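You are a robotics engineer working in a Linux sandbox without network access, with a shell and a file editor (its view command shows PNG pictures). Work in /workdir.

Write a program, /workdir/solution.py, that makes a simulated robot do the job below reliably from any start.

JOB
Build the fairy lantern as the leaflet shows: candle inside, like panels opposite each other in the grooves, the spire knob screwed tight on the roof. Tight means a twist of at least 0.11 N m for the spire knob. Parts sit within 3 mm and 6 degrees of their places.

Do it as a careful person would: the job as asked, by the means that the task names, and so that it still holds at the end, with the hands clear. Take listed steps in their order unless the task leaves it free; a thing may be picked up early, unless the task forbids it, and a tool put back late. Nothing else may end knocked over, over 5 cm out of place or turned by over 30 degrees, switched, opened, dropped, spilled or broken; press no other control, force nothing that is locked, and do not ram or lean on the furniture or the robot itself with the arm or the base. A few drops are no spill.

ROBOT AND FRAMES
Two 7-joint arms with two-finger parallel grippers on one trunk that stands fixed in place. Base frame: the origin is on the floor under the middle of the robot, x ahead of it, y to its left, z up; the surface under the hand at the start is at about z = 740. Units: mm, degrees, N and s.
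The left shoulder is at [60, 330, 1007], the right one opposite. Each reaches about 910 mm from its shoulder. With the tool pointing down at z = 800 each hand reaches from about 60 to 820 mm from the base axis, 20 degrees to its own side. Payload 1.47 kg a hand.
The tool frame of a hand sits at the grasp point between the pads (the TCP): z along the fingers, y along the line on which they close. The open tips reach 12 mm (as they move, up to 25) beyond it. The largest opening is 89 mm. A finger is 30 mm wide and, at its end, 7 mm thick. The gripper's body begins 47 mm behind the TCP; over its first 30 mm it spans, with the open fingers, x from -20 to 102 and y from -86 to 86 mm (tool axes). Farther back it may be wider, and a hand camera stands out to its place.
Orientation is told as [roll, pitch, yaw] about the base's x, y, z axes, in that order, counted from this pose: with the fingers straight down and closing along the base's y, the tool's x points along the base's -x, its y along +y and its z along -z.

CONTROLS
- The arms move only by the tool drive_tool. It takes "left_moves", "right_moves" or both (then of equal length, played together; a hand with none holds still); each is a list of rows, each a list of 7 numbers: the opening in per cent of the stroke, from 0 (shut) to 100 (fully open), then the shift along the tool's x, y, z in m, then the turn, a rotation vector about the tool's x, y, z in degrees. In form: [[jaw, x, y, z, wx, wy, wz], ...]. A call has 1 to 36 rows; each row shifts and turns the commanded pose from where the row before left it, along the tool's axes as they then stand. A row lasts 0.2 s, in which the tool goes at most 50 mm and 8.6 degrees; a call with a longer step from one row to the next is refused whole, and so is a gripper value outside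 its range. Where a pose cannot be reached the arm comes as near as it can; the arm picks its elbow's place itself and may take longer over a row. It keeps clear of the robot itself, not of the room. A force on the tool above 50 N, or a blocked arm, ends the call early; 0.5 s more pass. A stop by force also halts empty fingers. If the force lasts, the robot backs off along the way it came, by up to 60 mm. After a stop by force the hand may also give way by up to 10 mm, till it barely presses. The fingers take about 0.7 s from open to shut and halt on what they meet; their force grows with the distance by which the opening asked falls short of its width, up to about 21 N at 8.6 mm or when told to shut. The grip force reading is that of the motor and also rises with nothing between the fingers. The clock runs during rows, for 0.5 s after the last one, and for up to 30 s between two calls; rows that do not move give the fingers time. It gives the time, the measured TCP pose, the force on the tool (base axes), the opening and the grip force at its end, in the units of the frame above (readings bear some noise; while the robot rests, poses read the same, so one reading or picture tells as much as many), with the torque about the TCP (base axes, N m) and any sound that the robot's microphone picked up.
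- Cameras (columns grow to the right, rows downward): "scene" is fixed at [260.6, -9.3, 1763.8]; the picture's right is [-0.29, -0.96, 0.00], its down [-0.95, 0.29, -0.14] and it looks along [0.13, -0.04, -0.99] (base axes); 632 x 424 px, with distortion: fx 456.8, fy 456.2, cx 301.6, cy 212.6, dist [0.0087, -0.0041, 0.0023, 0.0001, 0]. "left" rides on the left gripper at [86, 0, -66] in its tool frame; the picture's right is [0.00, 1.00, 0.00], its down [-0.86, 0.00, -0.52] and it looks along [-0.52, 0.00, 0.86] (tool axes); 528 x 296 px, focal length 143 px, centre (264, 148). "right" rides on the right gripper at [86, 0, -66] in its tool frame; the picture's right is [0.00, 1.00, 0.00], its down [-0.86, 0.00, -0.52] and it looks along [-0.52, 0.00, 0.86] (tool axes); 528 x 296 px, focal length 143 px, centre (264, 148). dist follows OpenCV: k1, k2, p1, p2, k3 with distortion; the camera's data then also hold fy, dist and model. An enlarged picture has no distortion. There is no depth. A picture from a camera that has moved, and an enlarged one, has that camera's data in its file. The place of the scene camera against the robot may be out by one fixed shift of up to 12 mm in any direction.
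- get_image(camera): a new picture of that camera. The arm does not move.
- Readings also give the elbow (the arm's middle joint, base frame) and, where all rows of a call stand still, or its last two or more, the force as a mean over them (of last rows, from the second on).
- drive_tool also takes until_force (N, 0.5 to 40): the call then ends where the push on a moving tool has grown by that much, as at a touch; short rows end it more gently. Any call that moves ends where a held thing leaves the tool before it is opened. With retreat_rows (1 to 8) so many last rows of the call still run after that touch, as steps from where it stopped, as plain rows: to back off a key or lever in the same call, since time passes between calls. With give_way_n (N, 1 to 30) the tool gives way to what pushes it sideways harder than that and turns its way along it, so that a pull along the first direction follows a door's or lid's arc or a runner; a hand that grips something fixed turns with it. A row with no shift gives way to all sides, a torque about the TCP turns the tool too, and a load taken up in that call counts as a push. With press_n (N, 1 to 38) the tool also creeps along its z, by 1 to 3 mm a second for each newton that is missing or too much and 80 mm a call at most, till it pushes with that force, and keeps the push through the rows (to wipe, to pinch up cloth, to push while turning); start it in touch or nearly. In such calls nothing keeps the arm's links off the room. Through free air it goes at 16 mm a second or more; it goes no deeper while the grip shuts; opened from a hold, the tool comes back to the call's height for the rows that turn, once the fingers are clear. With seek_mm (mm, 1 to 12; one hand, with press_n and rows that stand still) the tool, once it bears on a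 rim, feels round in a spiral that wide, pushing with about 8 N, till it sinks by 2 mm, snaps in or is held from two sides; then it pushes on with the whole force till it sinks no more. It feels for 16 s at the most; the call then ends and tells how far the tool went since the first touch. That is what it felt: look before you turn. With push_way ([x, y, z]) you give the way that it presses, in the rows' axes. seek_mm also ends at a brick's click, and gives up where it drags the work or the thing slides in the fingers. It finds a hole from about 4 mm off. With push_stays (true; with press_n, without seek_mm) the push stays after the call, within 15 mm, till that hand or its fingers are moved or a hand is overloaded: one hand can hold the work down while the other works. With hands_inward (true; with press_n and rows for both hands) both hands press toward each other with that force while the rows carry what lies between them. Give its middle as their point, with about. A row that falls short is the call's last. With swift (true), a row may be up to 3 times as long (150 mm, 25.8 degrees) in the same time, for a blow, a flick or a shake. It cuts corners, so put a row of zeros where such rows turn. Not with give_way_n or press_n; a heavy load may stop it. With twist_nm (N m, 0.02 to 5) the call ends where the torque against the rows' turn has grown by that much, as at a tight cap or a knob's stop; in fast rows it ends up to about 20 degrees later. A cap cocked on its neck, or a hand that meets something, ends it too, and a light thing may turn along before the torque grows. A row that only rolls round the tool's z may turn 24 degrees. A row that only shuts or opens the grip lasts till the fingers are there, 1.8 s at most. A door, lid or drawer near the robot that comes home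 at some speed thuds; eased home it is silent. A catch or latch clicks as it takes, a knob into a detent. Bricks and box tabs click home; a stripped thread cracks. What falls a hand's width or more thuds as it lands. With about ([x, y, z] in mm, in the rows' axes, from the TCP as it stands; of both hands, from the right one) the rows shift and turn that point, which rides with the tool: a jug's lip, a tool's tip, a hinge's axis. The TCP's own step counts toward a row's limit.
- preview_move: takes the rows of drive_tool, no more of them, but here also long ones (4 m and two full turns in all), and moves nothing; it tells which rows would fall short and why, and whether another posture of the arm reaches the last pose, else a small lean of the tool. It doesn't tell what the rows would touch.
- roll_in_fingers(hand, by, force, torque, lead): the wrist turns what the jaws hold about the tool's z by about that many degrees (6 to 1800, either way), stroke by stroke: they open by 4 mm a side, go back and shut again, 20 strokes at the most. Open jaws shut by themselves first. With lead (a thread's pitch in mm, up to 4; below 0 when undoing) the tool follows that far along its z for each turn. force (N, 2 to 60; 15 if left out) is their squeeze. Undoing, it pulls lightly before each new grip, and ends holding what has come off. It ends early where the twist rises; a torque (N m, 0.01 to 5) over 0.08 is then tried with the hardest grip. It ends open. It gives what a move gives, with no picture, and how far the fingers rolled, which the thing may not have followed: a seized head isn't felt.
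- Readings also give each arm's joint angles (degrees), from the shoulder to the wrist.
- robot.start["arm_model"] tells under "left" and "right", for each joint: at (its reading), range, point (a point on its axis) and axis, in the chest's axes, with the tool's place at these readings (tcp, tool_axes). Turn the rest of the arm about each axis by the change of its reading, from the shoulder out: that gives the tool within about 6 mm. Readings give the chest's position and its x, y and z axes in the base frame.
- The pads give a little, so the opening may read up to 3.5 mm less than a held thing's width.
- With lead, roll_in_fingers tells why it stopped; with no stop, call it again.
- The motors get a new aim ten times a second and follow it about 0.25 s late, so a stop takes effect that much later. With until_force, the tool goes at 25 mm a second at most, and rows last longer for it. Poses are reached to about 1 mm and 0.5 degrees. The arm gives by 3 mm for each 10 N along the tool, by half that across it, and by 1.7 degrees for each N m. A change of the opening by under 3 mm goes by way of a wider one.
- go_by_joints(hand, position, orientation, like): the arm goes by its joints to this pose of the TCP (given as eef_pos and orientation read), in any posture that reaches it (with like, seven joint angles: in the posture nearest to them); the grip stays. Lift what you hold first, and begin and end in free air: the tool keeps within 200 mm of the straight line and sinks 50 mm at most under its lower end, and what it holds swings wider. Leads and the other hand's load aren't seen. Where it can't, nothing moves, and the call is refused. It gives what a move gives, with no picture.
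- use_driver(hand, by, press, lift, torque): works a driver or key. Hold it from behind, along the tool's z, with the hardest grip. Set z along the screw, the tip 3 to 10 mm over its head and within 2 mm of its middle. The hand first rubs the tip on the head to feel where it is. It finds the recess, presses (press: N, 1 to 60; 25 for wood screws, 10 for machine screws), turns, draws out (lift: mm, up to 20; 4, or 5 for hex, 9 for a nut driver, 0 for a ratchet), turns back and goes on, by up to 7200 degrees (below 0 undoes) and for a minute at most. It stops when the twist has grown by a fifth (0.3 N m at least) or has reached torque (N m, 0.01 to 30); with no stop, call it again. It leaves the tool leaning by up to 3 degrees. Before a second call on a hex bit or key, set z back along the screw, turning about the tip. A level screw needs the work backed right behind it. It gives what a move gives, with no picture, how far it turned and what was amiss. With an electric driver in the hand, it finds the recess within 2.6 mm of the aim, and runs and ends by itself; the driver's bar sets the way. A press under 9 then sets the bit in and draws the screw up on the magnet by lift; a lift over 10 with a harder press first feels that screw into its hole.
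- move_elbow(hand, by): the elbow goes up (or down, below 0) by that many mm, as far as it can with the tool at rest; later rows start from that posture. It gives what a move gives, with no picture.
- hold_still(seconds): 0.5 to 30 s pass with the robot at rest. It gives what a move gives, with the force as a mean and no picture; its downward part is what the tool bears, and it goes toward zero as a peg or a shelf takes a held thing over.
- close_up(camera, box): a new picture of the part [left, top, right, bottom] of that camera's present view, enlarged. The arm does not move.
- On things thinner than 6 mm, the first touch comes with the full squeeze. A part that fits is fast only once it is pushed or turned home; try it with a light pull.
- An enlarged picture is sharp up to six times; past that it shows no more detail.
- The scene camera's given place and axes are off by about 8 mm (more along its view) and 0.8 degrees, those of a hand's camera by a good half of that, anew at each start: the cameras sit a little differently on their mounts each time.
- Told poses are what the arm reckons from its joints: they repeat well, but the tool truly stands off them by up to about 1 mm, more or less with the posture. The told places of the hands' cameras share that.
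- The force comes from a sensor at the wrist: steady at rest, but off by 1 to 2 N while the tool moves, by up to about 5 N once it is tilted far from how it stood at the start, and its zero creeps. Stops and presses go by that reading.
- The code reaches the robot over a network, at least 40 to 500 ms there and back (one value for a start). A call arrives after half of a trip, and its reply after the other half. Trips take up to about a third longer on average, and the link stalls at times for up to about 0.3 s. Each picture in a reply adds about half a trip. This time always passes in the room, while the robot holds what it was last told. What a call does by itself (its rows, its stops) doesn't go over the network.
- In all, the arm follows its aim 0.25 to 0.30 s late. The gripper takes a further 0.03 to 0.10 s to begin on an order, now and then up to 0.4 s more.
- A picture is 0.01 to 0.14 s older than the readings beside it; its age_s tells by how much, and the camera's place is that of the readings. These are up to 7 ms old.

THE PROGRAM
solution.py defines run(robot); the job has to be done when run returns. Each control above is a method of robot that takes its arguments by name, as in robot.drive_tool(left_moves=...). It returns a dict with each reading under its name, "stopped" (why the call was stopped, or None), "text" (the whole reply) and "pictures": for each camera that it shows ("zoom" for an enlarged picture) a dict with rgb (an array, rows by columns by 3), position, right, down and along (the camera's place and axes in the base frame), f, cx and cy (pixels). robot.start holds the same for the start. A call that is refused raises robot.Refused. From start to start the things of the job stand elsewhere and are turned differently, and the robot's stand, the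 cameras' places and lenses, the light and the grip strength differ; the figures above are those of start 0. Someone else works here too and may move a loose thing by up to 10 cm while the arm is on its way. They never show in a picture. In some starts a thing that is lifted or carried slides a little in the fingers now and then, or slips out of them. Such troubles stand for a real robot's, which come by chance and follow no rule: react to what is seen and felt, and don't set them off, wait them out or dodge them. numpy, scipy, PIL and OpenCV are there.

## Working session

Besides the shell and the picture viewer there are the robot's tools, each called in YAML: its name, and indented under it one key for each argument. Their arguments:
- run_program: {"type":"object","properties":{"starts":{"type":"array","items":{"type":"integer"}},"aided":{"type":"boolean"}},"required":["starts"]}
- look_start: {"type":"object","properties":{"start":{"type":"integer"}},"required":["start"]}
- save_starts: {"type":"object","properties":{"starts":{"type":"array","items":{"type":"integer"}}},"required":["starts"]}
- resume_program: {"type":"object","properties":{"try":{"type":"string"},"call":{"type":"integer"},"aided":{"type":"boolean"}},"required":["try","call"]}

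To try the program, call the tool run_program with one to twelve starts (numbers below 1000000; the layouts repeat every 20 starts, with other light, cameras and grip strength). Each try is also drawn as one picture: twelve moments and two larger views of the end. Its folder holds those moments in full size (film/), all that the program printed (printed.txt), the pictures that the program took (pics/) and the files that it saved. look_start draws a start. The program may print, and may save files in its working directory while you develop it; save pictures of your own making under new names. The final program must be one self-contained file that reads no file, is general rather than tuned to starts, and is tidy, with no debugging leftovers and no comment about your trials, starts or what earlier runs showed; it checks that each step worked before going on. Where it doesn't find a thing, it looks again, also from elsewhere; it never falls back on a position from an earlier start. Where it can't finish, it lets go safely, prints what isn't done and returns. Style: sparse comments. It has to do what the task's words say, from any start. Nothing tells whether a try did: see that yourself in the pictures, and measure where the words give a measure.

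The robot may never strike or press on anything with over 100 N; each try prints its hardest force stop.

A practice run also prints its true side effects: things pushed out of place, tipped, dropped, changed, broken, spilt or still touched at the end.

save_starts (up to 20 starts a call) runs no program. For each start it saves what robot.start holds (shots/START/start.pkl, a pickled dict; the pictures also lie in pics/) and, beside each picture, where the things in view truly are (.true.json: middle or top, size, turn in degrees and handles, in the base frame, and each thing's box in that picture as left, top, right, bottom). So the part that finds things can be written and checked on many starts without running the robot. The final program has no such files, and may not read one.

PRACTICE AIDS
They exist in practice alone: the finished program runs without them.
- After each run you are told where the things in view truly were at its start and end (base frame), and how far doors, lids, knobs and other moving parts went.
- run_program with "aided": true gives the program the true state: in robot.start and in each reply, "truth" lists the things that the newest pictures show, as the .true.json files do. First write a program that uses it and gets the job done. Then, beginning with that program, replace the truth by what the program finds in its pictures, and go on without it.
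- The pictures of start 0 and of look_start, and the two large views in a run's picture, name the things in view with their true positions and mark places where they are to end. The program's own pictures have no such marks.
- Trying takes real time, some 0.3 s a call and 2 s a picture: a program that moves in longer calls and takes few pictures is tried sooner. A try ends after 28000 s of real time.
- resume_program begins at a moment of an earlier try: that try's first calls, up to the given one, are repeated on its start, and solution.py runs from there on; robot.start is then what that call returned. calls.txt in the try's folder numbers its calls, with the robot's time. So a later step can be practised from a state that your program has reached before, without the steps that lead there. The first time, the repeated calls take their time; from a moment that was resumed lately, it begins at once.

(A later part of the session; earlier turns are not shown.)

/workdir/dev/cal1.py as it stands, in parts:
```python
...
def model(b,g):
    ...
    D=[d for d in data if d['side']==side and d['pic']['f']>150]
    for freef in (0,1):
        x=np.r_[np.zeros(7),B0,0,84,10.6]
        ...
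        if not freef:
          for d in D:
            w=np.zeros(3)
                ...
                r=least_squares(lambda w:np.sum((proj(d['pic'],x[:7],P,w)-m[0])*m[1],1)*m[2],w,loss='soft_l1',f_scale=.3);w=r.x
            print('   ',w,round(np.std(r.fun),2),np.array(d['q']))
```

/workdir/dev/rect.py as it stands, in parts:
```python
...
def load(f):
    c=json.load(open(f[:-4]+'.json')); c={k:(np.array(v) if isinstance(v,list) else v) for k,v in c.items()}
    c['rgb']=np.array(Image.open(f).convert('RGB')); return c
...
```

```bash
cd /workdir; sed -e 's/^B0=/MODE=sys.argv[3]\nfor d in data:\n    c=d["pic"]\n    if MODE!="cam": c["position"]=d["p"]+d["R"]@[86,0,-66]\n    if MODE=="tcp": c["right"],c["down"],c["along"]=(d["R"]@np.array([[0,1,0],[-.856,0,-.517],[-.517,0,.856]]).T).T\nB0=/' -e 's/for freef in (0,1)/for freef in (0,)/' -e "s/print('   ',w,round(np.std(r.fun),2),np.array(d\['q'\]))/W.append(w)/" -e 's/^          for d in D:/          W=[]\n          for d in D:/' dev/cal1.py > dev/cal2.py; echo "    print('   per view sd',np.std(W,0))" >> dev/cal2.py; for m in cam pos tcp; do echo $m; python3 dev/cal2.py runs/003_start0/cal.pkl [445,-15,771] $m; done; python3 - <<'E'
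import pickle,numpy as np
np.set_printoptions(precision=2,suppress=True,linewidth=200)
for d in pickle.load(open('/workdir/runs/003_start0/cal.pkl','rb')):
    c=d['pic']; print(d['side'],c['position']-d['p']-d['R']@[86,0,-66],d['q'])
E
```

```text
cam
right cam [-0.78  0.33 -0.27  0.23  0.24  0.23 -0.  ] base [446.23 -15.13 769.86  -0.06] geom [85.04 10.95] rms 0.43640340339517114
   per view sd [0.19 0.21 0.24]
left cam [ 2.74 -0.32  2.79 -0.02 -0.18 -0.24 -0.  ] base [444.82 -15.52 771.3   -0.17] geom [85.03 10.9 ] rms 0.41117290631578096
   per view sd [0.17 0.16 0.24]
pos
right cam [-1.38  0.49 -0.69  0.23  0.36 -0.09 -0.  ] base [445.   -14.94 771.23   0.29] geom [84.84 10.95] rms 0.36360497598455443
   per view sd [0.1  0.19 0.21]
left cam [ 3.28  0.03  0.96  0.04 -0.3   0.14 -0.  ] base [445.24 -14.37 772.17  -0.57] geom [85.17 10.92] rms 0.5492176489934437
   per view sd [0.3  0.24 0.29]
tcp
right cam [-0.89  0.4  -1.39  0.22  0.25  0.22 -0.  ] base [445.11 -14.79 771.11  -0.04] geom [85.12 10.98] rms 0.41344113862724996
   per view sd [0.21 0.17 0.23]
left cam [ 2.59 -0.43  2.32 -0.01 -0.13 -0.4  -0.  ] base [445.33 -14.38 771.76   0.01] geom [84.81 10.88] rms 0.43938917546294287
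   per view sd [0.15 0.21 0.29]
right [ 0.8  -0.23 -0.2 ] [31.2, 8.3, 10.2, 121.5, -2.3, 50.7, -137.4]
right [ 1.28 -0.24 -0.09] [24.1, 27.6, 9.6, 84.9, 9.1, 88.7, -148.0]
right [ 0.72 -0.27 -0.7 ] [35.8, 10.4, 6.2, 118.5, -1.1, 51.1, -92.6]
right [ 1.14 -0.08 -0.37] [22.5, 13.3, 4.6, 107.4, 24.1, 69.5, -118.4]
right [ 0.99  0.33 -0.5 ] [42.0, 13.1, -1.0, 114.7, 0.5, 52.1, -49.1]
right [ 1.16 -0.28 -0.35] [33.0, -2.7, -2.8, 130.8, 32.0, 43.0, -81.7]
right [ 1.45 -0.06 -0.65] [40.3, 14.6, -0.9, 112.6, 0.2, 53.0, -5.9]
right [ 1.38 -0.22 -0.65] [39.8, -10.0, -1.1, 143.4, 6.5, 21.8, -12.0]
right [ 1.27 -0.37 -0.7 ] [36.3, 14.0, 1.5, 113.5, -0.4, 52.8, 37.9]
right [ 1.35  0.12 -0.16] [42.1, -5.7, 4.0, 135.4, -30.1, 36.1, 68.7]
right [ 1.45 -0.42 -0.35] [36.4, 11.2, 0.5, 117.3, -0.5, 51.6, 82.0]
right [ 1.    0.39 -0.2 ] [49.1, 8.9, 2.9, 113.6, -28.0, 63.8, 111.2]
right [ 1.97 -0.86 -0.6 ] [39.5, 8.3, -2.1, 121.1, -0.1, 50.8, 127.4]
right [ 1.   -0.58 -0.51] [52.7, 24.5, -5.1, 89.7, -14.2, 84.6, 141.6]
right [ 0.5  -0.28  0.09] [52.7, 24.5, -5.1, 89.7, -14.2, 84.6, 141.6]
left [-0.47 -1.37 -0.1 ] [16.0, 12.5, 29.0, 117.5, -7.8, 51.6, -130.9]
left [-0.42 -1.33  0.35] [13.7, 34.3, 28.4, 78.8, 0.6, 89.7, -139.5]
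left [-0.78 -1.4   0.3 ] [23.5, 15.1, 22.3, 113.4, -7.1, 52.9, -85.5]
left [-0.74 -1.17  0.9 ] [8.5, 16.8, 23.8, 104.7, 18.9, 67.1, -111.8]
left [-1.4  -1.82  0.55] [28.0, 17.4, 16.9, 109.7, -6.1, 53.7, -41.8]
left [-0.21 -0.98  0.63] [14.8, 0.3, 18.7, 127.5, 31.3, 42.3, -78.3]
left [ 0.09 -1.85  0.55] [28.1, 18.3, 15.1, 108.2, -5.7, 54.2, 0.8]
left [-0.25 -1.65  0.5 ] [25.7, -6.4, 16.1, 139.3, 8.7, 22.4, -10.5]
left [ 0.23 -1.33  0.5 ] [26.2, 17.6, 15.4, 109.3, -6.0, 53.8, 44.8]
left [ 0.09 -0.84  0.46] [32.8, -1.5, 16.2, 130.4, -30.5, 37.8, 71.1]
left [-0.09 -0.09 -0.05] [27.5, 14.7, 12.7, 112.9, -3.9, 52.9, 86.8]
left [-0.84 -1.55  1.6 ] [42.3, 13.7, 12.8, 107.7, -29.9, 66.8, 114.1]
left [-0.37 -0.48  0.45] [32.2, 11.5, 8.3, 116.8, -2.3, 51.7, 131.7]
left [-0.32 -0.95  0.64] [44.9, 29.8, 7.7, 81.7, -18.7, 89.4, 145.9]
left [-0.32 -0.95  0.84] [44.9, 29.8, 7.7, 81.7, -18.7, 89.4, 145.9]
```

```bash
mkdir -p /workdir/dev/src; cd /workdir/dev/src; cat > a_head.py <<'E'
"""Builds the fairy lantern: candle, posts, moon panels, star panels, roof, spire knob.

Poses are 4x4 matrices in the base frame (mm). A part's own frame has its origin at the
middle of its foot and z up its height.
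"""
import itertools

import cv2
import numpy as np
from scipy.spatial import ConvexHull
from scipy.spatial.transform import Rotation

TABLE_Z = 740.0
X, Y, Z = np.eye(3)
DOWN = np.diag([-1.0, 1.0, -1.0])


class Trouble(Exception):
    """A step cannot go on as planned."""


# ---------------------------------------------------------------- geometry

def norm(v):
    return np.linalg.norm(v, axis=-1)


def unit(v):
    v = np.asarray(v, float)
    return v / np.maximum(norm(v), 1e-9)[..., None]


def wrap(angle, period=360.0):
    return (angle + period / 2) % period - period / 2


def rot(degrees):
    return cv2.Rodrigues(np.radians(np.asarray(degrees, float)))[0]


def rotvec(R):
    return Rotation.from_matrix(R[:3, :3]).as_rotvec(degrees=True)


def rot_between(a, b):
    return rot(unit(np.cross(a, b)) * angle_between(a, b))


def angle_between(a, b):
    return np.degrees(np.arctan2(norm(np.cross(a, b)), np.dot(a, b)))


def heading(v):
    return np.degrees(np.arctan2(v[1], v[0]))


def pose(p=(0, 0, 0), R=np.eye(3)):
    T = np.eye(4)
    T[:3, :3], T[:3, 3] = R, p
    return T


def inv(T):
    return pose(-T[:3, :3].T @ T[:3, 3], T[:3, :3].T)


def carry(T, points):
    return np.asarray(points, float) @ T[:3, :3].T + T[:3, 3]


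def shifted(T, by):
    return pose(T[:3, 3] + by, T[:3, :3])


def at_height(T, z):
    return shifted(T, Z * (z - T[2, 3]))


def twisted(T, twist, about):
    """T shifted by twist[:3] and turned by twist[3:] (degrees) about a point."""
    R = rot(twist[3:])
    return pose(about + twist[:3] - R @ about, R) @ T


def lean(T):
    return angle_between(T[:3, 2], Z)


def tool_axes(yaw, pitch=0.0):
    """Fingers down; a positive pitch tips the hand so that its camera rises."""
    return rot(Z * yaw) @ rot(Y * pitch) @ DOWN


def yaw_and_tip(R):
    tip = rot_between(-Z, R[:3, 2])
    return heading(-tip.T @ R[:3, 0]), rotvec(tip)


E
cat > b_shapes.py <<'E'
# ---------------------------------------------------------------- shapes

def prism(profile, middle=(0, 0)):
    """Corners of a convex solid with rectangular sections (half x, half y, z)."""
    return np.array([(middle[0] + i * a, middle[1] + j * b, z)
                     for a, b, z in profile for i in (-1, 1) for j in (-1, 1)], float)


def square(profile, middle=(0, 0)):
    return prism([(a, a, z) for a, z in profile], middle)


def lathe(profile, sides=32):
    turn = np.arange(sides) * 2 * np.pi / sides
    return np.array([(r * np.cos(t), r * np.sin(t), z) for r, z in profile for t in turn])


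class Shape:
    """A union of convex solids, with sample points along its edges.

    Marks are the corners of dark holes in upward faces, given anticlockwise.
    """

    def __init__(self, solids, spacing=2.5, marks=()):
        self.solids = solids
        self.corners = np.vstack(solids)
        self.middle = (self.corners.min(0) + self.corners.max(0)) / 2
        planes, edges = [], []
        for corners in solids:
            hull = ConvexHull(corners)
            planes.append(np.unique(hull.equations.round(5) + 0.0, axis=0))
            normals = hull.equations[:, :3]
            for i, others in enumerate(hull.neighbors):
                for k, j in enumerate(others):
                    if i < j and normals[i] @ normals[j] < 0.9995:
                        a, b = corners[np.delete(hull.simplices[i], k)]
                        edges.append((a, b, normals[i], normals[j], np.zeros(3)))
        for ring in marks:
            for a, b in zip(ring, np.roll(ring, -1, 0)):
                edges.append((a, b, Z, Z, unit(np.cross(Z, b - a))))
        self.planes = np.vstack(planes)
        self.first_plane = np.cumsum([0] + [len(p) for p in planes[:-1]])
        rows = []
        for a, b, n1, n2, dark in edges:
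            count = max(1, round(norm(b - a) / spacing))
            weight = norm(b - a) / count / spacing
            rows += [np.r_[a + (b - a) * (k + 0.5) / count, unit(b - a), n1, n2, dark, weight]
                     for k in range(count)]
        rows = np.array(rows)
        self.point, self.tangent, self.face1, self.face2, self.dark = np.split(rows[:, :15], 5, 1)
        self.weight = rows[:, 15]
        self.is_mark = self.dark.any(1)
        self.is_crease = self.is_mark | (np.sum(self.face1 * self.face2, 1) < 0.85)

    def blocks(self, eye, points):
        """Whether the shape lies on the lines from the eye to the points (own frame)."""
        start = self.planes[:, :3] @ eye + self.planes[:, 3]
        slope = (points - eye) @ self.planes[:, :3].T
        slope[np.abs(slope) < 1e-9] = 1e-9
        t = -start / slope
        enter = np.maximum.reduceat(np.where(slope < 0, t, 0.0), self.first_plane, 1)
        leave = np.minimum.reduceat(np.where(slope > 0, t, 1.0), self.first_plane, 1)
        return (np.maximum(enter, 0) < np.minimum(leave, 1)).any(1)

    def distance(self, points):
        """A lower bound of the points' distance from the shape, below 0 inside."""
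        side = points @ self.planes[:, :3].T + self.planes[:, 3]
        return np.maximum.reduceat(side, self.first_plane, 1).min(1)


class Kind(Shape):
    """A kind of part: its shape, its colour and the turn about z that leaves it the same."""

    def __init__(self, name, colour, symmetry, solids, **options):
        super().__init__(solids, **options)
        self.name, self.colour, self.symmetry = name, colour, symmetry
        self.height = self.corners[:, 2].max()


QUADRANTS = [(1, 1), (-1, 1), (-1, -1), (1, -1)]
POST_PITCH, TENON, RECESS_DEPTH, ROOF_TOP = 85.0, 10.0, 6.0, 60.0

BASE = Kind("base", "green", 90, [square([(65, 0), (65, 6)]), square([(58.5, 6), (58.5, 20)])],
            marks=[np.array([(i * POST_PITCH / 2 + 5.45 * a, j * POST_PITCH / 2 + 5.45 * b, 20)
                             for a, b in QUADRANTS]) for i, j in QUADRANTS])
POST = Kind("post", "green", 90,
            [square([(3.4, 0), (5, 1.6), (5, 118.4), (3.4, 120)])]
            + [square([(2.35, 10), (3.35, 11), (3.35, 109), (2.35, 110)], (5.65 * i, 5.65 * j))
               for i, j in QUADRANTS], spacing=2.0)
PANEL = [prism([(1.5, 34.3, 0), (1.5, 37.3, 3), (1.5, 37.3, 99)])]
MOON = Kind("moon panel", "purple", 180, PANEL, spacing=1.5)
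STAR = Kind("star panel", "amber", 180, PANEL, spacing=1.5)
CANDLE = Kind("candle", "cream", 0, [lathe([(17.5, 0), (18.5, 1), (18.5, 35.5), (17, 37)]),
                                     lathe([(2.2, 37), (4, 41.5), (2.8, 47), (0.5, 53)], 16)], spacing=1.5)
KNOB = Kind("spire knob", "amber", 0, [lathe([(11.7, 0), (13.2, 1.5), (13.2, 14), (6, 20)]),
                                       lathe([(3.5, 20), (6, 25), (0.7, 38)], 16)], spacing=1.2)
ROOF = Kind("roof", "tile", 90, [square([(61, 0), (61, 14)]), square([(58, 14), (15, 40)]),
                                 square([(15, 40), (15, 59), (14, 60)]), lathe([(2.3, 60), (2.3, 68)], 12)])


E
cat > d_arm.py <<'E'
# ---------------------------------------------------------------- arms

STROKE = 88.8
MOUNT = pose((86, 0, -66), rot(-Y * 31.13) @ rot(Z * 90))


def tip_reach(opening):
    """How far the finger tips stand beyond the TCP; they swing on 55 mm links."""
    return np.sqrt(55.0 ** 2 - (opening / 2 - 8.9) ** 2) - 30.0


class Linkage:
    """One arm's kinematics, for choosing postures."""

    def __init__(self, model, chest):
        self.at = np.array(model["at"], float)
        self.points = np.array(model["point"], float) + chest
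        self.axes = unit(model["axis"])
        self.limits = np.array(model["range"], float)
        self.tool = pose(np.array(model["tcp"]) + chest, np.array(model["tool_axes"]).T)
        self.sense = np.sign(self.axes[0, 2])

    def bearing(self, T):
        return heading(T[:3, 3] - self.points[0])

    def forward(self, joints):
        T, points, axes = np.eye(4), [], []
        for point, axis, angle in zip(self.points, self.axes, joints - self.at):
            points.append(carry(T, point))
            axes.append(T[:3, :3] @ axis)
            R = rot(axis * angle)
            T = T @ pose(point - R @ point, R)
        return T @ self.tool, np.array(points), np.array(axes)

    def posture(self, T):
        """Elbow-up joint angles for a tool pose, and their least margin to the limits."""
        bearing, yaw = self.bearing(T), yaw_and_tip(T)[0]
        joints = np.array([self.sense * bearing, 5, 0, 120, 0, 55, wrap(self.sense * (bearing - yaw) + 180)])
        ease = np.array([1, 1, 0.3, 1, 0.7, 1, 1])
        for _ in range(60):
            now, points, axes = self.forward(joints)
            error = np.r_[T[:3, 3] - now[:3, 3], 300 * np.radians(rotvec(T[:3, :3] @ now[:3, :3].T))]
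            if norm(error) < 0.5:
                joints[6] = wrap(joints[6])
                return joints, min((joints - self.limits[:, 0]).min(), (self.limits[:, 1] - joints).min())
            J = np.r_[np.cross(axes, now[:3, 3] - points).T, 300 * axes.T] * ease
            step = np.degrees(ease * (J.T @ np.linalg.solve(J @ J.T + 400 * np.eye(6), error)))
            joints = joints + step * min(1, 20 / np.abs(step).max())
        return joints, -180.0


class Arm:
    def __init__(self, robot, side):
        self.robot, self.side = robot, side
        self.linkage = Linkage(robot.start["arm_model"][side], np.array(robot.start["chest position"]))
        self.mount = MOUNT.copy()
        self.balance = np.ones(3)
        self.read(robot.start)
        self.aim, self.jaw = self.tool, STROKE

    def read(self, reply):
        if self.side + "_eef_pos" in reply:
            def get(name):
                return np.array(reply[f"{self.side}_{name}"], float)
            turn = Rotation.from_euler("xyz", get("orientation"), degrees=True).as_matrix()
            self.tool = pose(get("eef_pos"), turn @ DOWN)
            self.force, self.moment = get("wrist_force"), get("moment")
            self.opening, self.joints = float(get("opening")), get("joint angles")
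        return reply

    def row(self, step=np.eye(4)):
        return [float(v) for v in (min(100, 100 * self.jaw / STROKE), *step[:3, 3] / 1000, *rotvec(step))]

    def drive(self, rows, **options):
        """Plays the rows; returns why they were stopped, or None."""
        for first in range(0, len(rows), 36):
            moves = {self.side + "_moves": rows[first:first + 36]}
            stopped = self.read(self.robot.drive_tool(**moves, **options))["stopped"]
            if stopped:
                self.aim = self.tool
                return stopped
        return None

    def line(self, start, goal, joints, step):
        """Poses along a straight line, turning the way round that the last joint allows."""
        (yaw0, tip0), (yaw1, tip1) = yaw_and_tip(start), yaw_and_tip(goal)
        shift, turn = goal[:3, 3] - start[:3, 3], wrap(yaw1 - yaw0)
        if abs(turn) > 15 or norm(shift[:2]) > 40:
            end = self.linkage.posture(goal)[0]
            swing = wrap(self.linkage.bearing(goal) - self.linkage.bearing(start))
            allowed = swing - self.linkage.sense * (end[6] - joints[6])
            turn, joints = allowed + wrap(turn - allowed), end
        count = int(np.ceil(max(norm(shift) / step, (abs(turn) + norm(tip1 - tip0)) / 8, 1e-3)))
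        return [pose(start[:3, 3] + s * shift, rot(tip0 + s * (tip1 - tip0)) @ tool_axes(yaw0 + s * turn))
                for s in np.arange(1, count + 1) / count], joints

    def move(self, *goals, step=40.0, rest=0, **options):
        path, joints = [self.aim], self.joints
        for goal in goals:
            more, joints = self.line(path[-1], goal, joints, step)
            path += more
        self.aim = path[-1]
        rows = [self.row(inv(a) @ b) for a, b in zip(path, path[1:])]
        return self.drive(rows + [self.row()] * rest, **options)

    def swing(self, goal):
        """Goes by joints into the elbow-up posture."""
        angles = Rotation.from_matrix(goal[:3, :3] @ DOWN).as_euler("xyz", degrees=True)
        self.read(self.robot.go_by_joints(hand=self.side, position=goal[:3, 3].tolist(), orientation=angles.tolist(),
                                          like=self.linkage.posture(goal)[0].tolist()))
        self.aim = self.tool

    def grip(self, opening):
        self.jaw = opening
        self.drive([self.row()] * 2)

    def aiming_at(self, point, distance, yaw, pitch=0.0, above_axis=0.0):
        """The tool pose from which the camera sees the point that many degrees above its axis."""
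        R = tool_axes(yaw, pitch)
        sight = R @ self.mount[:3, :3] @ rot(X * above_axis) @ Z
        return pose(point - distance * sight - R @ self.mount[:3, 3], R)

    def look(self, points=None, margin=12.0):
        """A picture, enlarged to hold the points with that margin (mm) round them."""
        if points is None:
            picture = self.read(self.robot.get_image(camera=self.side))["pictures"][self.side]
            return View(self, picture)
        whole = self.robot.start["pictures"][self.side]
        size = np.array(whole["rgb"].shape[1::-1], float)
        seen = carry(inv(self.tool @ self.mount), points)
        depth = np.maximum(seen[:, 2:], 20)
        pixels = seen[:, :2] / depth * whole["f"] + (whole["cx"], whole["cy"])
        low = np.clip(pixels - margin * whole["f"] / depth, 0, size).min(0)
        high = np.clip(pixels + margin * whole["f"] / depth, 0, size).max(0)
        half = size / 2 * np.clip(((high - low) / size).max(), 1 / 6, 0.98)
        middle = np.clip((low + high) / 2, half, size - half)
        box = np.r_[middle - half, middle + half].round().astype(int).tolist()
        return View(self, self.read(self.robot.close_up(camera=self.side, box=box))["pictures"]["zoom"])


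E
cd /workdir; cat dev/src/a_head.py dev/src/b_shapes.py dev/src/d_arm.py > solution.py; cat >> solution.py <<'E'
import pickle
DATA=[]
class View:
    def __init__(s,arm,pic):
        DATA.append(dict(side=arm.side,tool=arm.tool,pic=pic,opening=arm.opening,tag=TAG[0],joints=arm.joints))
TAG=['']
def run(robot):
    L,R=Arm(robot,'left'),Arm(robot,'right')
    T={}
    def upd(d):
        for t in d.get('truth',[]):
            if 'centre' in t: T[(t['name'],tuple(t['centre']))]=t
    upd(robot.start)
    park={L:pose((330,520,1100),tool_axes(180)),R:pose((330,-520,1100),tool_axes(180))}
    for a in (L,R):
        a.move(at_height(a.tool,1100)); a.swing(park[a])
    for a in (R,L):
        sg=1 if a is L else -1
        TAG[0]='over'
        for y in (sg*260,sg*-20):
            a.move(pose((480,y,1100),tool_axes(180)),rest=2)
            a.look(); upd(robot.get_image(camera=a.side))
        get=lambda n:[t for k,t in T.items() if n in k[0]]
        B=np.array(get('lantern base')[0]['centre'])+[0,0,10]
        TAG[0]='cal'
        bear=a.linkage.bearing(pose(B))
        for k,(turn,pitch,dist) in enumerate(((45,0,230),(45,28,250),(135,0,230),(225,28,250),(315,0,230),(315,28,250))):
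            a.move(a.aiming_at(B,dist,bear+sg*turn,pitch),rest=3)
            a.look(BASE.corners+B-[0,0,20],15)
        TAG[0]='survey'
        for y in ((-170,) if a is R else (200,)):
            for yaw,dx in ((180,0),):
                P=B+[-20,y,-20]
                a.move(at_height(a.tool,1050),a.aiming_at(P,380,yaw,15),rest=2)
                a.look(); a.look(P+prism([(190,200,0)]),0)
        for name in (('candle','roof','knob') if a is R else ('post','moon','star')):
            TAG[0]=name
            t=sorted(get(name),key=lambda t:t['centre'][0])[0]; P=np.array(t['centre']); bear=a.linkage.bearing(pose(P))
            for turn in (110,200):
                g=a.aiming_at(P,230,bear+sg*turn,10)
                a.move(g,rest=3)
                r=max(t['size'])*.6
                a.look(P+prism([(r,r,0)]),20); 
            upd(robot.get_image(camera=a.side))
        a.move(at_height(a.tool,1100),park[a])
        print(a.side,a.joints)
    pickle.dump(dict(views=DATA,truth=list(T.values()),start={k:v for k,v in robot.start.items() if k!='pictures'}),open('data.pkl','wb'))
E
python3 -c "
import time;t=time.time()
import solution as s; print(time.time()-t,[(k.name,len(k.point),len(k.planes)) for k in (s.BASE,s.POST,s.MOON,s.CANDLE,s.KNOB,s.ROOF)]); print(s.MOUNT.round(3))"
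```

```text
0.5938475131988525 [('base', 888, 12), ('post', 1280, 70), ('moon panel', 472, 8), ('candle', 1296, 148), ('spire knob', 1200, 132), ('roof', 988, 36)]
[[  0.     -0.856  -0.517  86.   ]
 [  1.      0.      0.      0.   ]
 [  0.     -0.517   0.856 -66.   ]
 [  0.      0.      0.      1.   ]]
```

run_program:
  starts: [6,8]
  aided: true

```text
start 6: the program ran to its end; ended at 137 s after 78 calls; force stops 0; side effects: none; picture: runs/008_start6/film.png
truly, at the start (base frame, mm): electric candle middle [172.0, 216.0, 758.0], turned 83.0 degrees; grooved post middle [280.0, 245.0, 813.0], turned -90.0 degrees; grooved post middle [350.0, 245.0, 813.0], turned -90.0 degrees; grooved post middle [420.0, 245.0, 813.0], turned -90.0 degrees; grooved post middle [490.0, 245.0, 813.0], turned -90.0 degrees; moon panel middle [277.0, 347.0, 803.0], turned -90.0 degrees; star panel middle [347.0, 347.0, 803.0], turned -90.0 degrees; moon panel middle [487.0, 347.0, 803.0], turned -90.0 degrees; star panel middle [417.0, 347.0, 803.0], turned -90.0 degrees; lantern roof middle [471.0, -150.0, 785.0], turned 126.0 degrees; spire knob middle [206.0, 141.0, 762.0], turned -121.0 degrees; green t-shirt middle [565.0, -424.0, 775.0], its own corners (two of the hem, then the upper outer ends) [[522.0, -424.0, 745.0], [565.0, -440.0, 745.0], [614.0, -504.0, 745.0], [554.0, -318.0, 747.0]], the middle of its top edge [615.0, -399.0, 745.0], 20% lying open; shirt basket middle [570.0, -420.0, 765.0], turned -90.0 degrees; purple t-shirt middle [575.0, 594.0, 775.0], its own corners (two of the hem, then the upper outer ends) [[618.0, 594.0, 745.0], [575.0, 610.0, 745.0], [526.0, 674.0, 745.0], [586.0, 488.0, 747.0]], the middle of its top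 edge [525.0, 569.0, 745.0], 20% lying open; shirt basket middle [570.0, 590.0, 765.0], turned -90.0 degrees; folded teal t-shirt middle [830.0, -380.0, 771.0], turned -89.0 degrees
truly, at the end (base frame, mm): electric candle middle [172.0, 216.0, 758.0], turned 83.0 degrees; grooved post middle [280.0, 245.0, 813.0], turned -90.0 degrees; grooved post middle [350.0, 245.0, 813.0], turned -90.0 degrees; grooved post middle [420.0, 245.0, 813.0], turned -90.0 degrees; grooved post middle [490.0, 245.0, 813.0], turned -90.0 degrees; moon panel middle [277.0, 347.0, 803.0], turned -90.0 degrees; star panel middle [347.0, 347.0, 803.0], turned -90.0 degrees; moon panel middle [487.0, 347.0, 803.0], turned -90.0 degrees; star panel middle [417.0, 347.0, 803.0], turned -90.0 degrees; lantern roof middle [471.0, -150.0, 785.0], turned 126.0 degrees; spire knob middle [206.0, 141.0, 762.0], turned -121.0 degrees; purple t-shirt middle [575.0, 594.0, 775.0], its own corners (two of the hem, then the upper outer ends) [[618.0, 594.0, 745.0], [575.0, 610.0, 745.0], [526.0, 674.0, 745.0], [586.0, 488.0, 747.0]], the middle of its top edge [525.0, 569.0, 745.0], 20% lying open; shirt basket middle [570.0, 590.0, 765.0], turned -90.0 degrees
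right [ 175.4   81.2 -175.4  125.5   -2.7  130.9   15.9]
left [-17.1 -29.1 -13.1 121.5  -6.4  87.2 -28.1]

start 8: the program ran to its end; ended at 153 s after 78 calls; force stops 0; side effects: none; picture: runs/008_start8/film.png
truly, at the start (base frame, mm): electric candle middle [558.0, 73.0, 777.0], turned 99.0 degrees; grooved post middle [330.0, 195.0, 813.0], turned -90.0 degrees; grooved post middle [400.0, 195.0, 813.0], turned -90.0 degrees; grooved post middle [470.0, 195.0, 813.0], turned -90.0 degrees; grooved post middle [540.0, 195.0, 813.0], turned -90.0 degrees; moon panel middle [327.0, 297.0, 803.0], turned -90.0 degrees; star panel middle [397.0, 297.0, 803.0], turned -90.0 degrees; moon panel middle [537.0, 297.0, 803.0], turned -90.0 degrees; star panel middle [467.0, 297.0, 803.0], turned -90.0 degrees; lantern roof middle [348.0, -236.0, 785.0], turned 152.0 degrees; spire knob middle [576.0, -51.0, 770.0], turned 95.0 degrees; lantern base middle [445.0, 35.0, 761.0], turned -90.0 degrees; lantern project board middle [435.0, 35.0, 754.0], turned -90.0 degrees; lantern leaflet middle [714.0, -61.0, 873.0], turned -88.0 degrees; purple t-shirt middle [625.0, 544.0, 775.0], its own corners (two of the hem, then the upper outer ends) [[668.0, 544.0, 745.0], [625.0, 560.0, 745.0], [576.0, 624.0, 745.0], [636.0, 438.0, 747.0]], the middle of its top edge [575.0, 519.0, 745.0], 20% lying open
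truly, at the end (base frame, mm): electric candle middle [558.0, 73.0, 777.0], turned 99.0 degrees; grooved post middle [330.0, 195.0, 813.0], turned -90.0 degrees; grooved post middle [400.0, 195.0, 813.0], turned -90.0 degrees; grooved post middle [470.0, 195.0, 813.0], turned -90.0 degrees; grooved post middle [540.0, 195.0, 813.0], turned -90.0 degrees; moon panel middle [327.0, 297.0, 803.0], turned -90.0 degrees; star panel middle [397.0, 297.0, 803.0], turned -90.0 degrees; moon panel middle [537.0, 297.0, 803.0], turned -90.0 degrees; star panel middle [467.0, 297.0, 803.0], turned -90.0 degrees; lantern roof middle [348.0, -236.0, 785.0], turned 152.0 degrees; spire knob middle [576.0, -51.0, 770.0], turned 95.0 degrees; green t-shirt middle [615.0, -474.0, 775.0], its own corners (two of the hem, then the upper outer ends) [[572.0, -474.0, 745.0], [615.0, -490.0, 745.0], [664.0, -554.0, 745.0], [604.0, -368.0, 747.0]], the middle of its top edge [665.0, -449.0, 745.0], 20% lying open; purple t-shirt middle [625.0, 544.0, 775.0], its own corners (two of the hem, then the upper outer ends) [[668.0, 544.0, 745.0], [625.0, 560.0, 745.0], [576.0, 624.0, 745.0], [636.0, 438.0, 747.0]], the middle of its top edge [575.0, 519.0, 745.0], 20% lying open
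right [ -5.8 -30.9 -20.8 121.3 -10.6  88.  -23.4]
left [-16.6 -29.1 -13.4 121.5  -6.5  87.  -27.5]
```

```bash
cd /workdir; ls runs
```

```text
002_start0
003_start0
004_start0
005_start0
006_start0
007_start0
008_start6
008_start8
```

```bash
cd /workdir; ls; ls dev dev/src runs; cat dev/src/a_head.py; cat dev/src/b_shapes.py
```

```text
dev
dump.py
dump.txt
dump2.py
pics
runs
shots
solution.py
start0
dev:
cal1.py
cal2.py
lib0.py
mont.py
mounts.py
rect.py
src

dev/src:
a_head.py
b_shapes.py
d_arm.py

runs:
002_start0
003_start0
004_start0
005_start0
006_start0
007_start0
008_start6
008_start8
"""Builds the fairy lantern: candle, posts, moon panels, star panels, roof, spire knob.

Poses are 4x4 matrices in the base frame (mm). A part's own frame has its origin at the
middle of its foot and z up its height.
"""
import itertools

import cv2
import numpy as np
from scipy.spatial import ConvexHull
from scipy.spatial.transform import Rotation

TABLE_Z = 740.0
X, Y, Z = np.eye(3)
DOWN = np.diag([-1.0, 1.0, -1.0])


class Trouble(Exception):
    """A step cannot go on as planned."""


# ---------------------------------------------------------------- geometry

def norm(v):
    return np.linalg.norm(v, axis=-1)


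def unit(v):
    v = np.asarray(v, float)
    return v / np.maximum(norm(v), 1e-9)[..., None]


def wrap(angle, period=360.0):
    return (angle + period / 2) % period - period / 2


def rot(degrees):
    return cv2.Rodrigues(np.radians(np.asarray(degrees, float)))[0]


def rotvec(R):
    return Rotation.from_matrix(R[:3, :3]).as_rotvec(degrees=True)


def rot_between(a, b):
    return rot(unit(np.cross(a, b)) * angle_between(a, b))


def angle_between(a, b):
    return np.degrees(np.arctan2(norm(np.cross(a, b)), np.dot(a, b)))


def heading(v):
    return np.degrees(np.arctan2(v[1], v[0]))


def pose(p=(0, 0, 0), R=np.eye(3)):
    T = np.eye(4)
    T[:3, :3], T[:3, 3] = R, p
    return T


def inv(T):
    return pose(-T[:3, :3].T @ T[:3, 3], T[:3, :3].T)


def carry(T, points):
    return np.asarray(points, float) @ T[:3, :3].T + T[:3, 3]


def shifted(T, by):
    return pose(T[:3, 3] + by, T[:3, :3])


def at_height(T, z):
    return shifted(T, Z * (z - T[2, 3]))


def twisted(T, twist, about):
    """T shifted by twist[:3] and turned by twist[3:] (degrees) about a point."""
    R = rot(twist[3:])
    return pose(about + twist[:3] - R @ about, R) @ T


def lean(T):
    return angle_between(T[:3, 2], Z)


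def tool_axes(yaw, pitch=0.0):
    """Fingers down; a positive pitch tips the hand so that its camera rises."""
    return rot(Z * yaw) @ rot(Y * pitch) @ DOWN


def yaw_and_tip(R):
    tip = rot_between(-Z, R[:3, 2])
    return heading(-tip.T @ R[:3, 0]), rotvec(tip)


# ---------------------------------------------------------------- shapes

def prism(profile, middle=(0, 0)):
    """Corners of a convex solid with rectangular sections (half x, half y, z)."""
    return np.array([(middle[0] + i * a, middle[1] + j * b, z)
                     for a, b, z in profile for i in (-1, 1) for j in (-1, 1)], float)


def square(profile, middle=(0, 0)):
    return prism([(a, a, z) for a, z in profile], middle)


def lathe(profile, sides=32):
    turn = np.arange(sides) * 2 * np.pi / sides
    return np.array([(r * np.cos(t), r * np.sin(t), z) for r, z in profile for t in turn])


class Shape:
    """A union of convex solids, with sample points along its edges.

    Marks are the corners of dark holes in upward faces, given anticlockwise.
    """

    def __init__(self, solids, spacing=2.5, marks=()):
        self.solids = solids
        self.corners = np.vstack(solids)
        self.middle = (self.corners.min(0) + self.corners.max(0)) / 2
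        planes, edges = [], []
        for corners in solids:
            hull = ConvexHull(corners)
            planes.append(np.unique(hull.equations.round(5) + 0.0, axis=0))
            normals = hull.equations[:, :3]
            for i, others in enumerate(hull.neighbors):
                for k, j in enumerate(others):
                    if i < j and normals[i] @ normals[j] < 0.9995:
                        a, b = corners[np.delete(hull.simplices[i], k)]
                        edges.append((a, b, normals[i], normals[j], np.zeros(3)))
        for ring in marks:
            for a, b in zip(ring, np.roll(ring, -1, 0)):
                edges.append((a, b, Z, Z, unit(np.cross(Z, b - a))))
        self.planes = np.vstack(planes)
        self.first_plane = np.cumsum([0] + [len(p) for p in planes[:-1]])
        rows = []
        for a, b, n1, n2, dark in edges:
            count = max(1, round(norm(b - a) / spacing))
            weight = norm(b - a) / count / spacing
            rows += [np.r_[a + (b - a) * (k + 0.5) / count, unit(b - a), n1, n2, dark, weight]
                     for k in range(count)]
        rows = np.array(rows)
        self.point, self.tangent, self.face1, self.face2, self.dark = np.split(rows[:, :15], 5, 1)
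        self.weight = rows[:, 15]
        self.is_mark = self.dark.any(1)
        self.is_crease = self.is_mark | (np.sum(self.face1 * self.face2, 1) < 0.85)

    def blocks(self, eye, points):
        """Whether the shape lies on the lines from the eye to the points (own frame)."""
        start = self.planes[:, :3] @ eye + self.planes[:, 3]
        slope = (points - eye) @ self.planes[:, :3].T
        slope[np.abs(slope) < 1e-9] = 1e-9
        t = -start / slope
        enter = np.maximum.reduceat(np.where(slope < 0, t, 0.0), self.first_plane, 1)
        leave = np.minimum.reduceat(np.where(slope > 0, t, 1.0), self.first_plane, 1)
        return (np.maximum(enter, 0) < np.minimum(leave, 1)).any(1)

    def distance(self, points):
        """A lower bound of the points' distance from the shape, below 0 inside."""
        side = points @ self.planes[:, :3].T + self.planes[:, 3]
        return np.maximum.reduceat(side, self.first_plane, 1).min(1)


class Kind(Shape):
    """A kind of part: its shape, its colour and the turn about z that leaves it the same."""

    def __init__(self, name, colour, symmetry, solids, **options):
        super().__init__(solids, **options)
        self.name, self.colour, self.symmetry = name, colour, symmetry
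        self.height = self.corners[:, 2].max()


QUADRANTS = [(1, 1), (-1, 1), (-1, -1), (1, -1)]
POST_PITCH, TENON, RECESS_DEPTH, ROOF_TOP = 85.0, 10.0, 6.0, 60.0

BASE = Kind("base", "green", 90, [square([(65, 0), (65, 6)]), square([(58.5, 6), (58.5, 20)])],
            marks=[np.array([(i * POST_PITCH / 2 + 5.45 * a, j * POST_PITCH / 2 + 5.45 * b, 20)
                             for a, b in QUADRANTS]) for i, j in QUADRANTS])
POST = Kind("post", "green", 90,
            [square([(3.4, 0), (5, 1.6), (5, 118.4), (3.4, 120)])]
            + [square([(2.35, 10), (3.35, 11), (3.35, 109), (2.35, 110)], (5.65 * i, 5.65 * j))
               for i, j in QUADRANTS], spacing=2.0)
PANEL = [prism([(1.5, 34.3, 0), (1.5, 37.3, 3), (1.5, 37.3, 99)])]
MOON = Kind("moon panel", "purple", 180, PANEL, spacing=1.5)
STAR = Kind("star panel", "amber", 180, PANEL, spacing=1.5)
CANDLE = Kind("candle", "cream", 0, [lathe([(17.5, 0), (18.5, 1), (18.5, 35.5), (17, 37)]),
                                     lathe([(2.2, 37), (4, 41.5), (2.8, 47), (0.5, 53)], 16)], spacing=1.5)
KNOB = Kind("spire knob", "amber", 0, [lathe([(11.7, 0), (13.2, 1.5), (13.2, 14), (6, 20)]),
                                       lathe([(3.5, 20), (6, 25), (0.7, 38)], 16)], spacing=1.2)
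ROOF = Kind("roof", "tile", 90, [square([(61, 0), (61, 14)]), square([(58, 14), (15, 40)]),
                                 square([(15, 40), (15, 59), (14, 60)]), lathe([(2.3, 60), (2.3, 68)], 12)])
```

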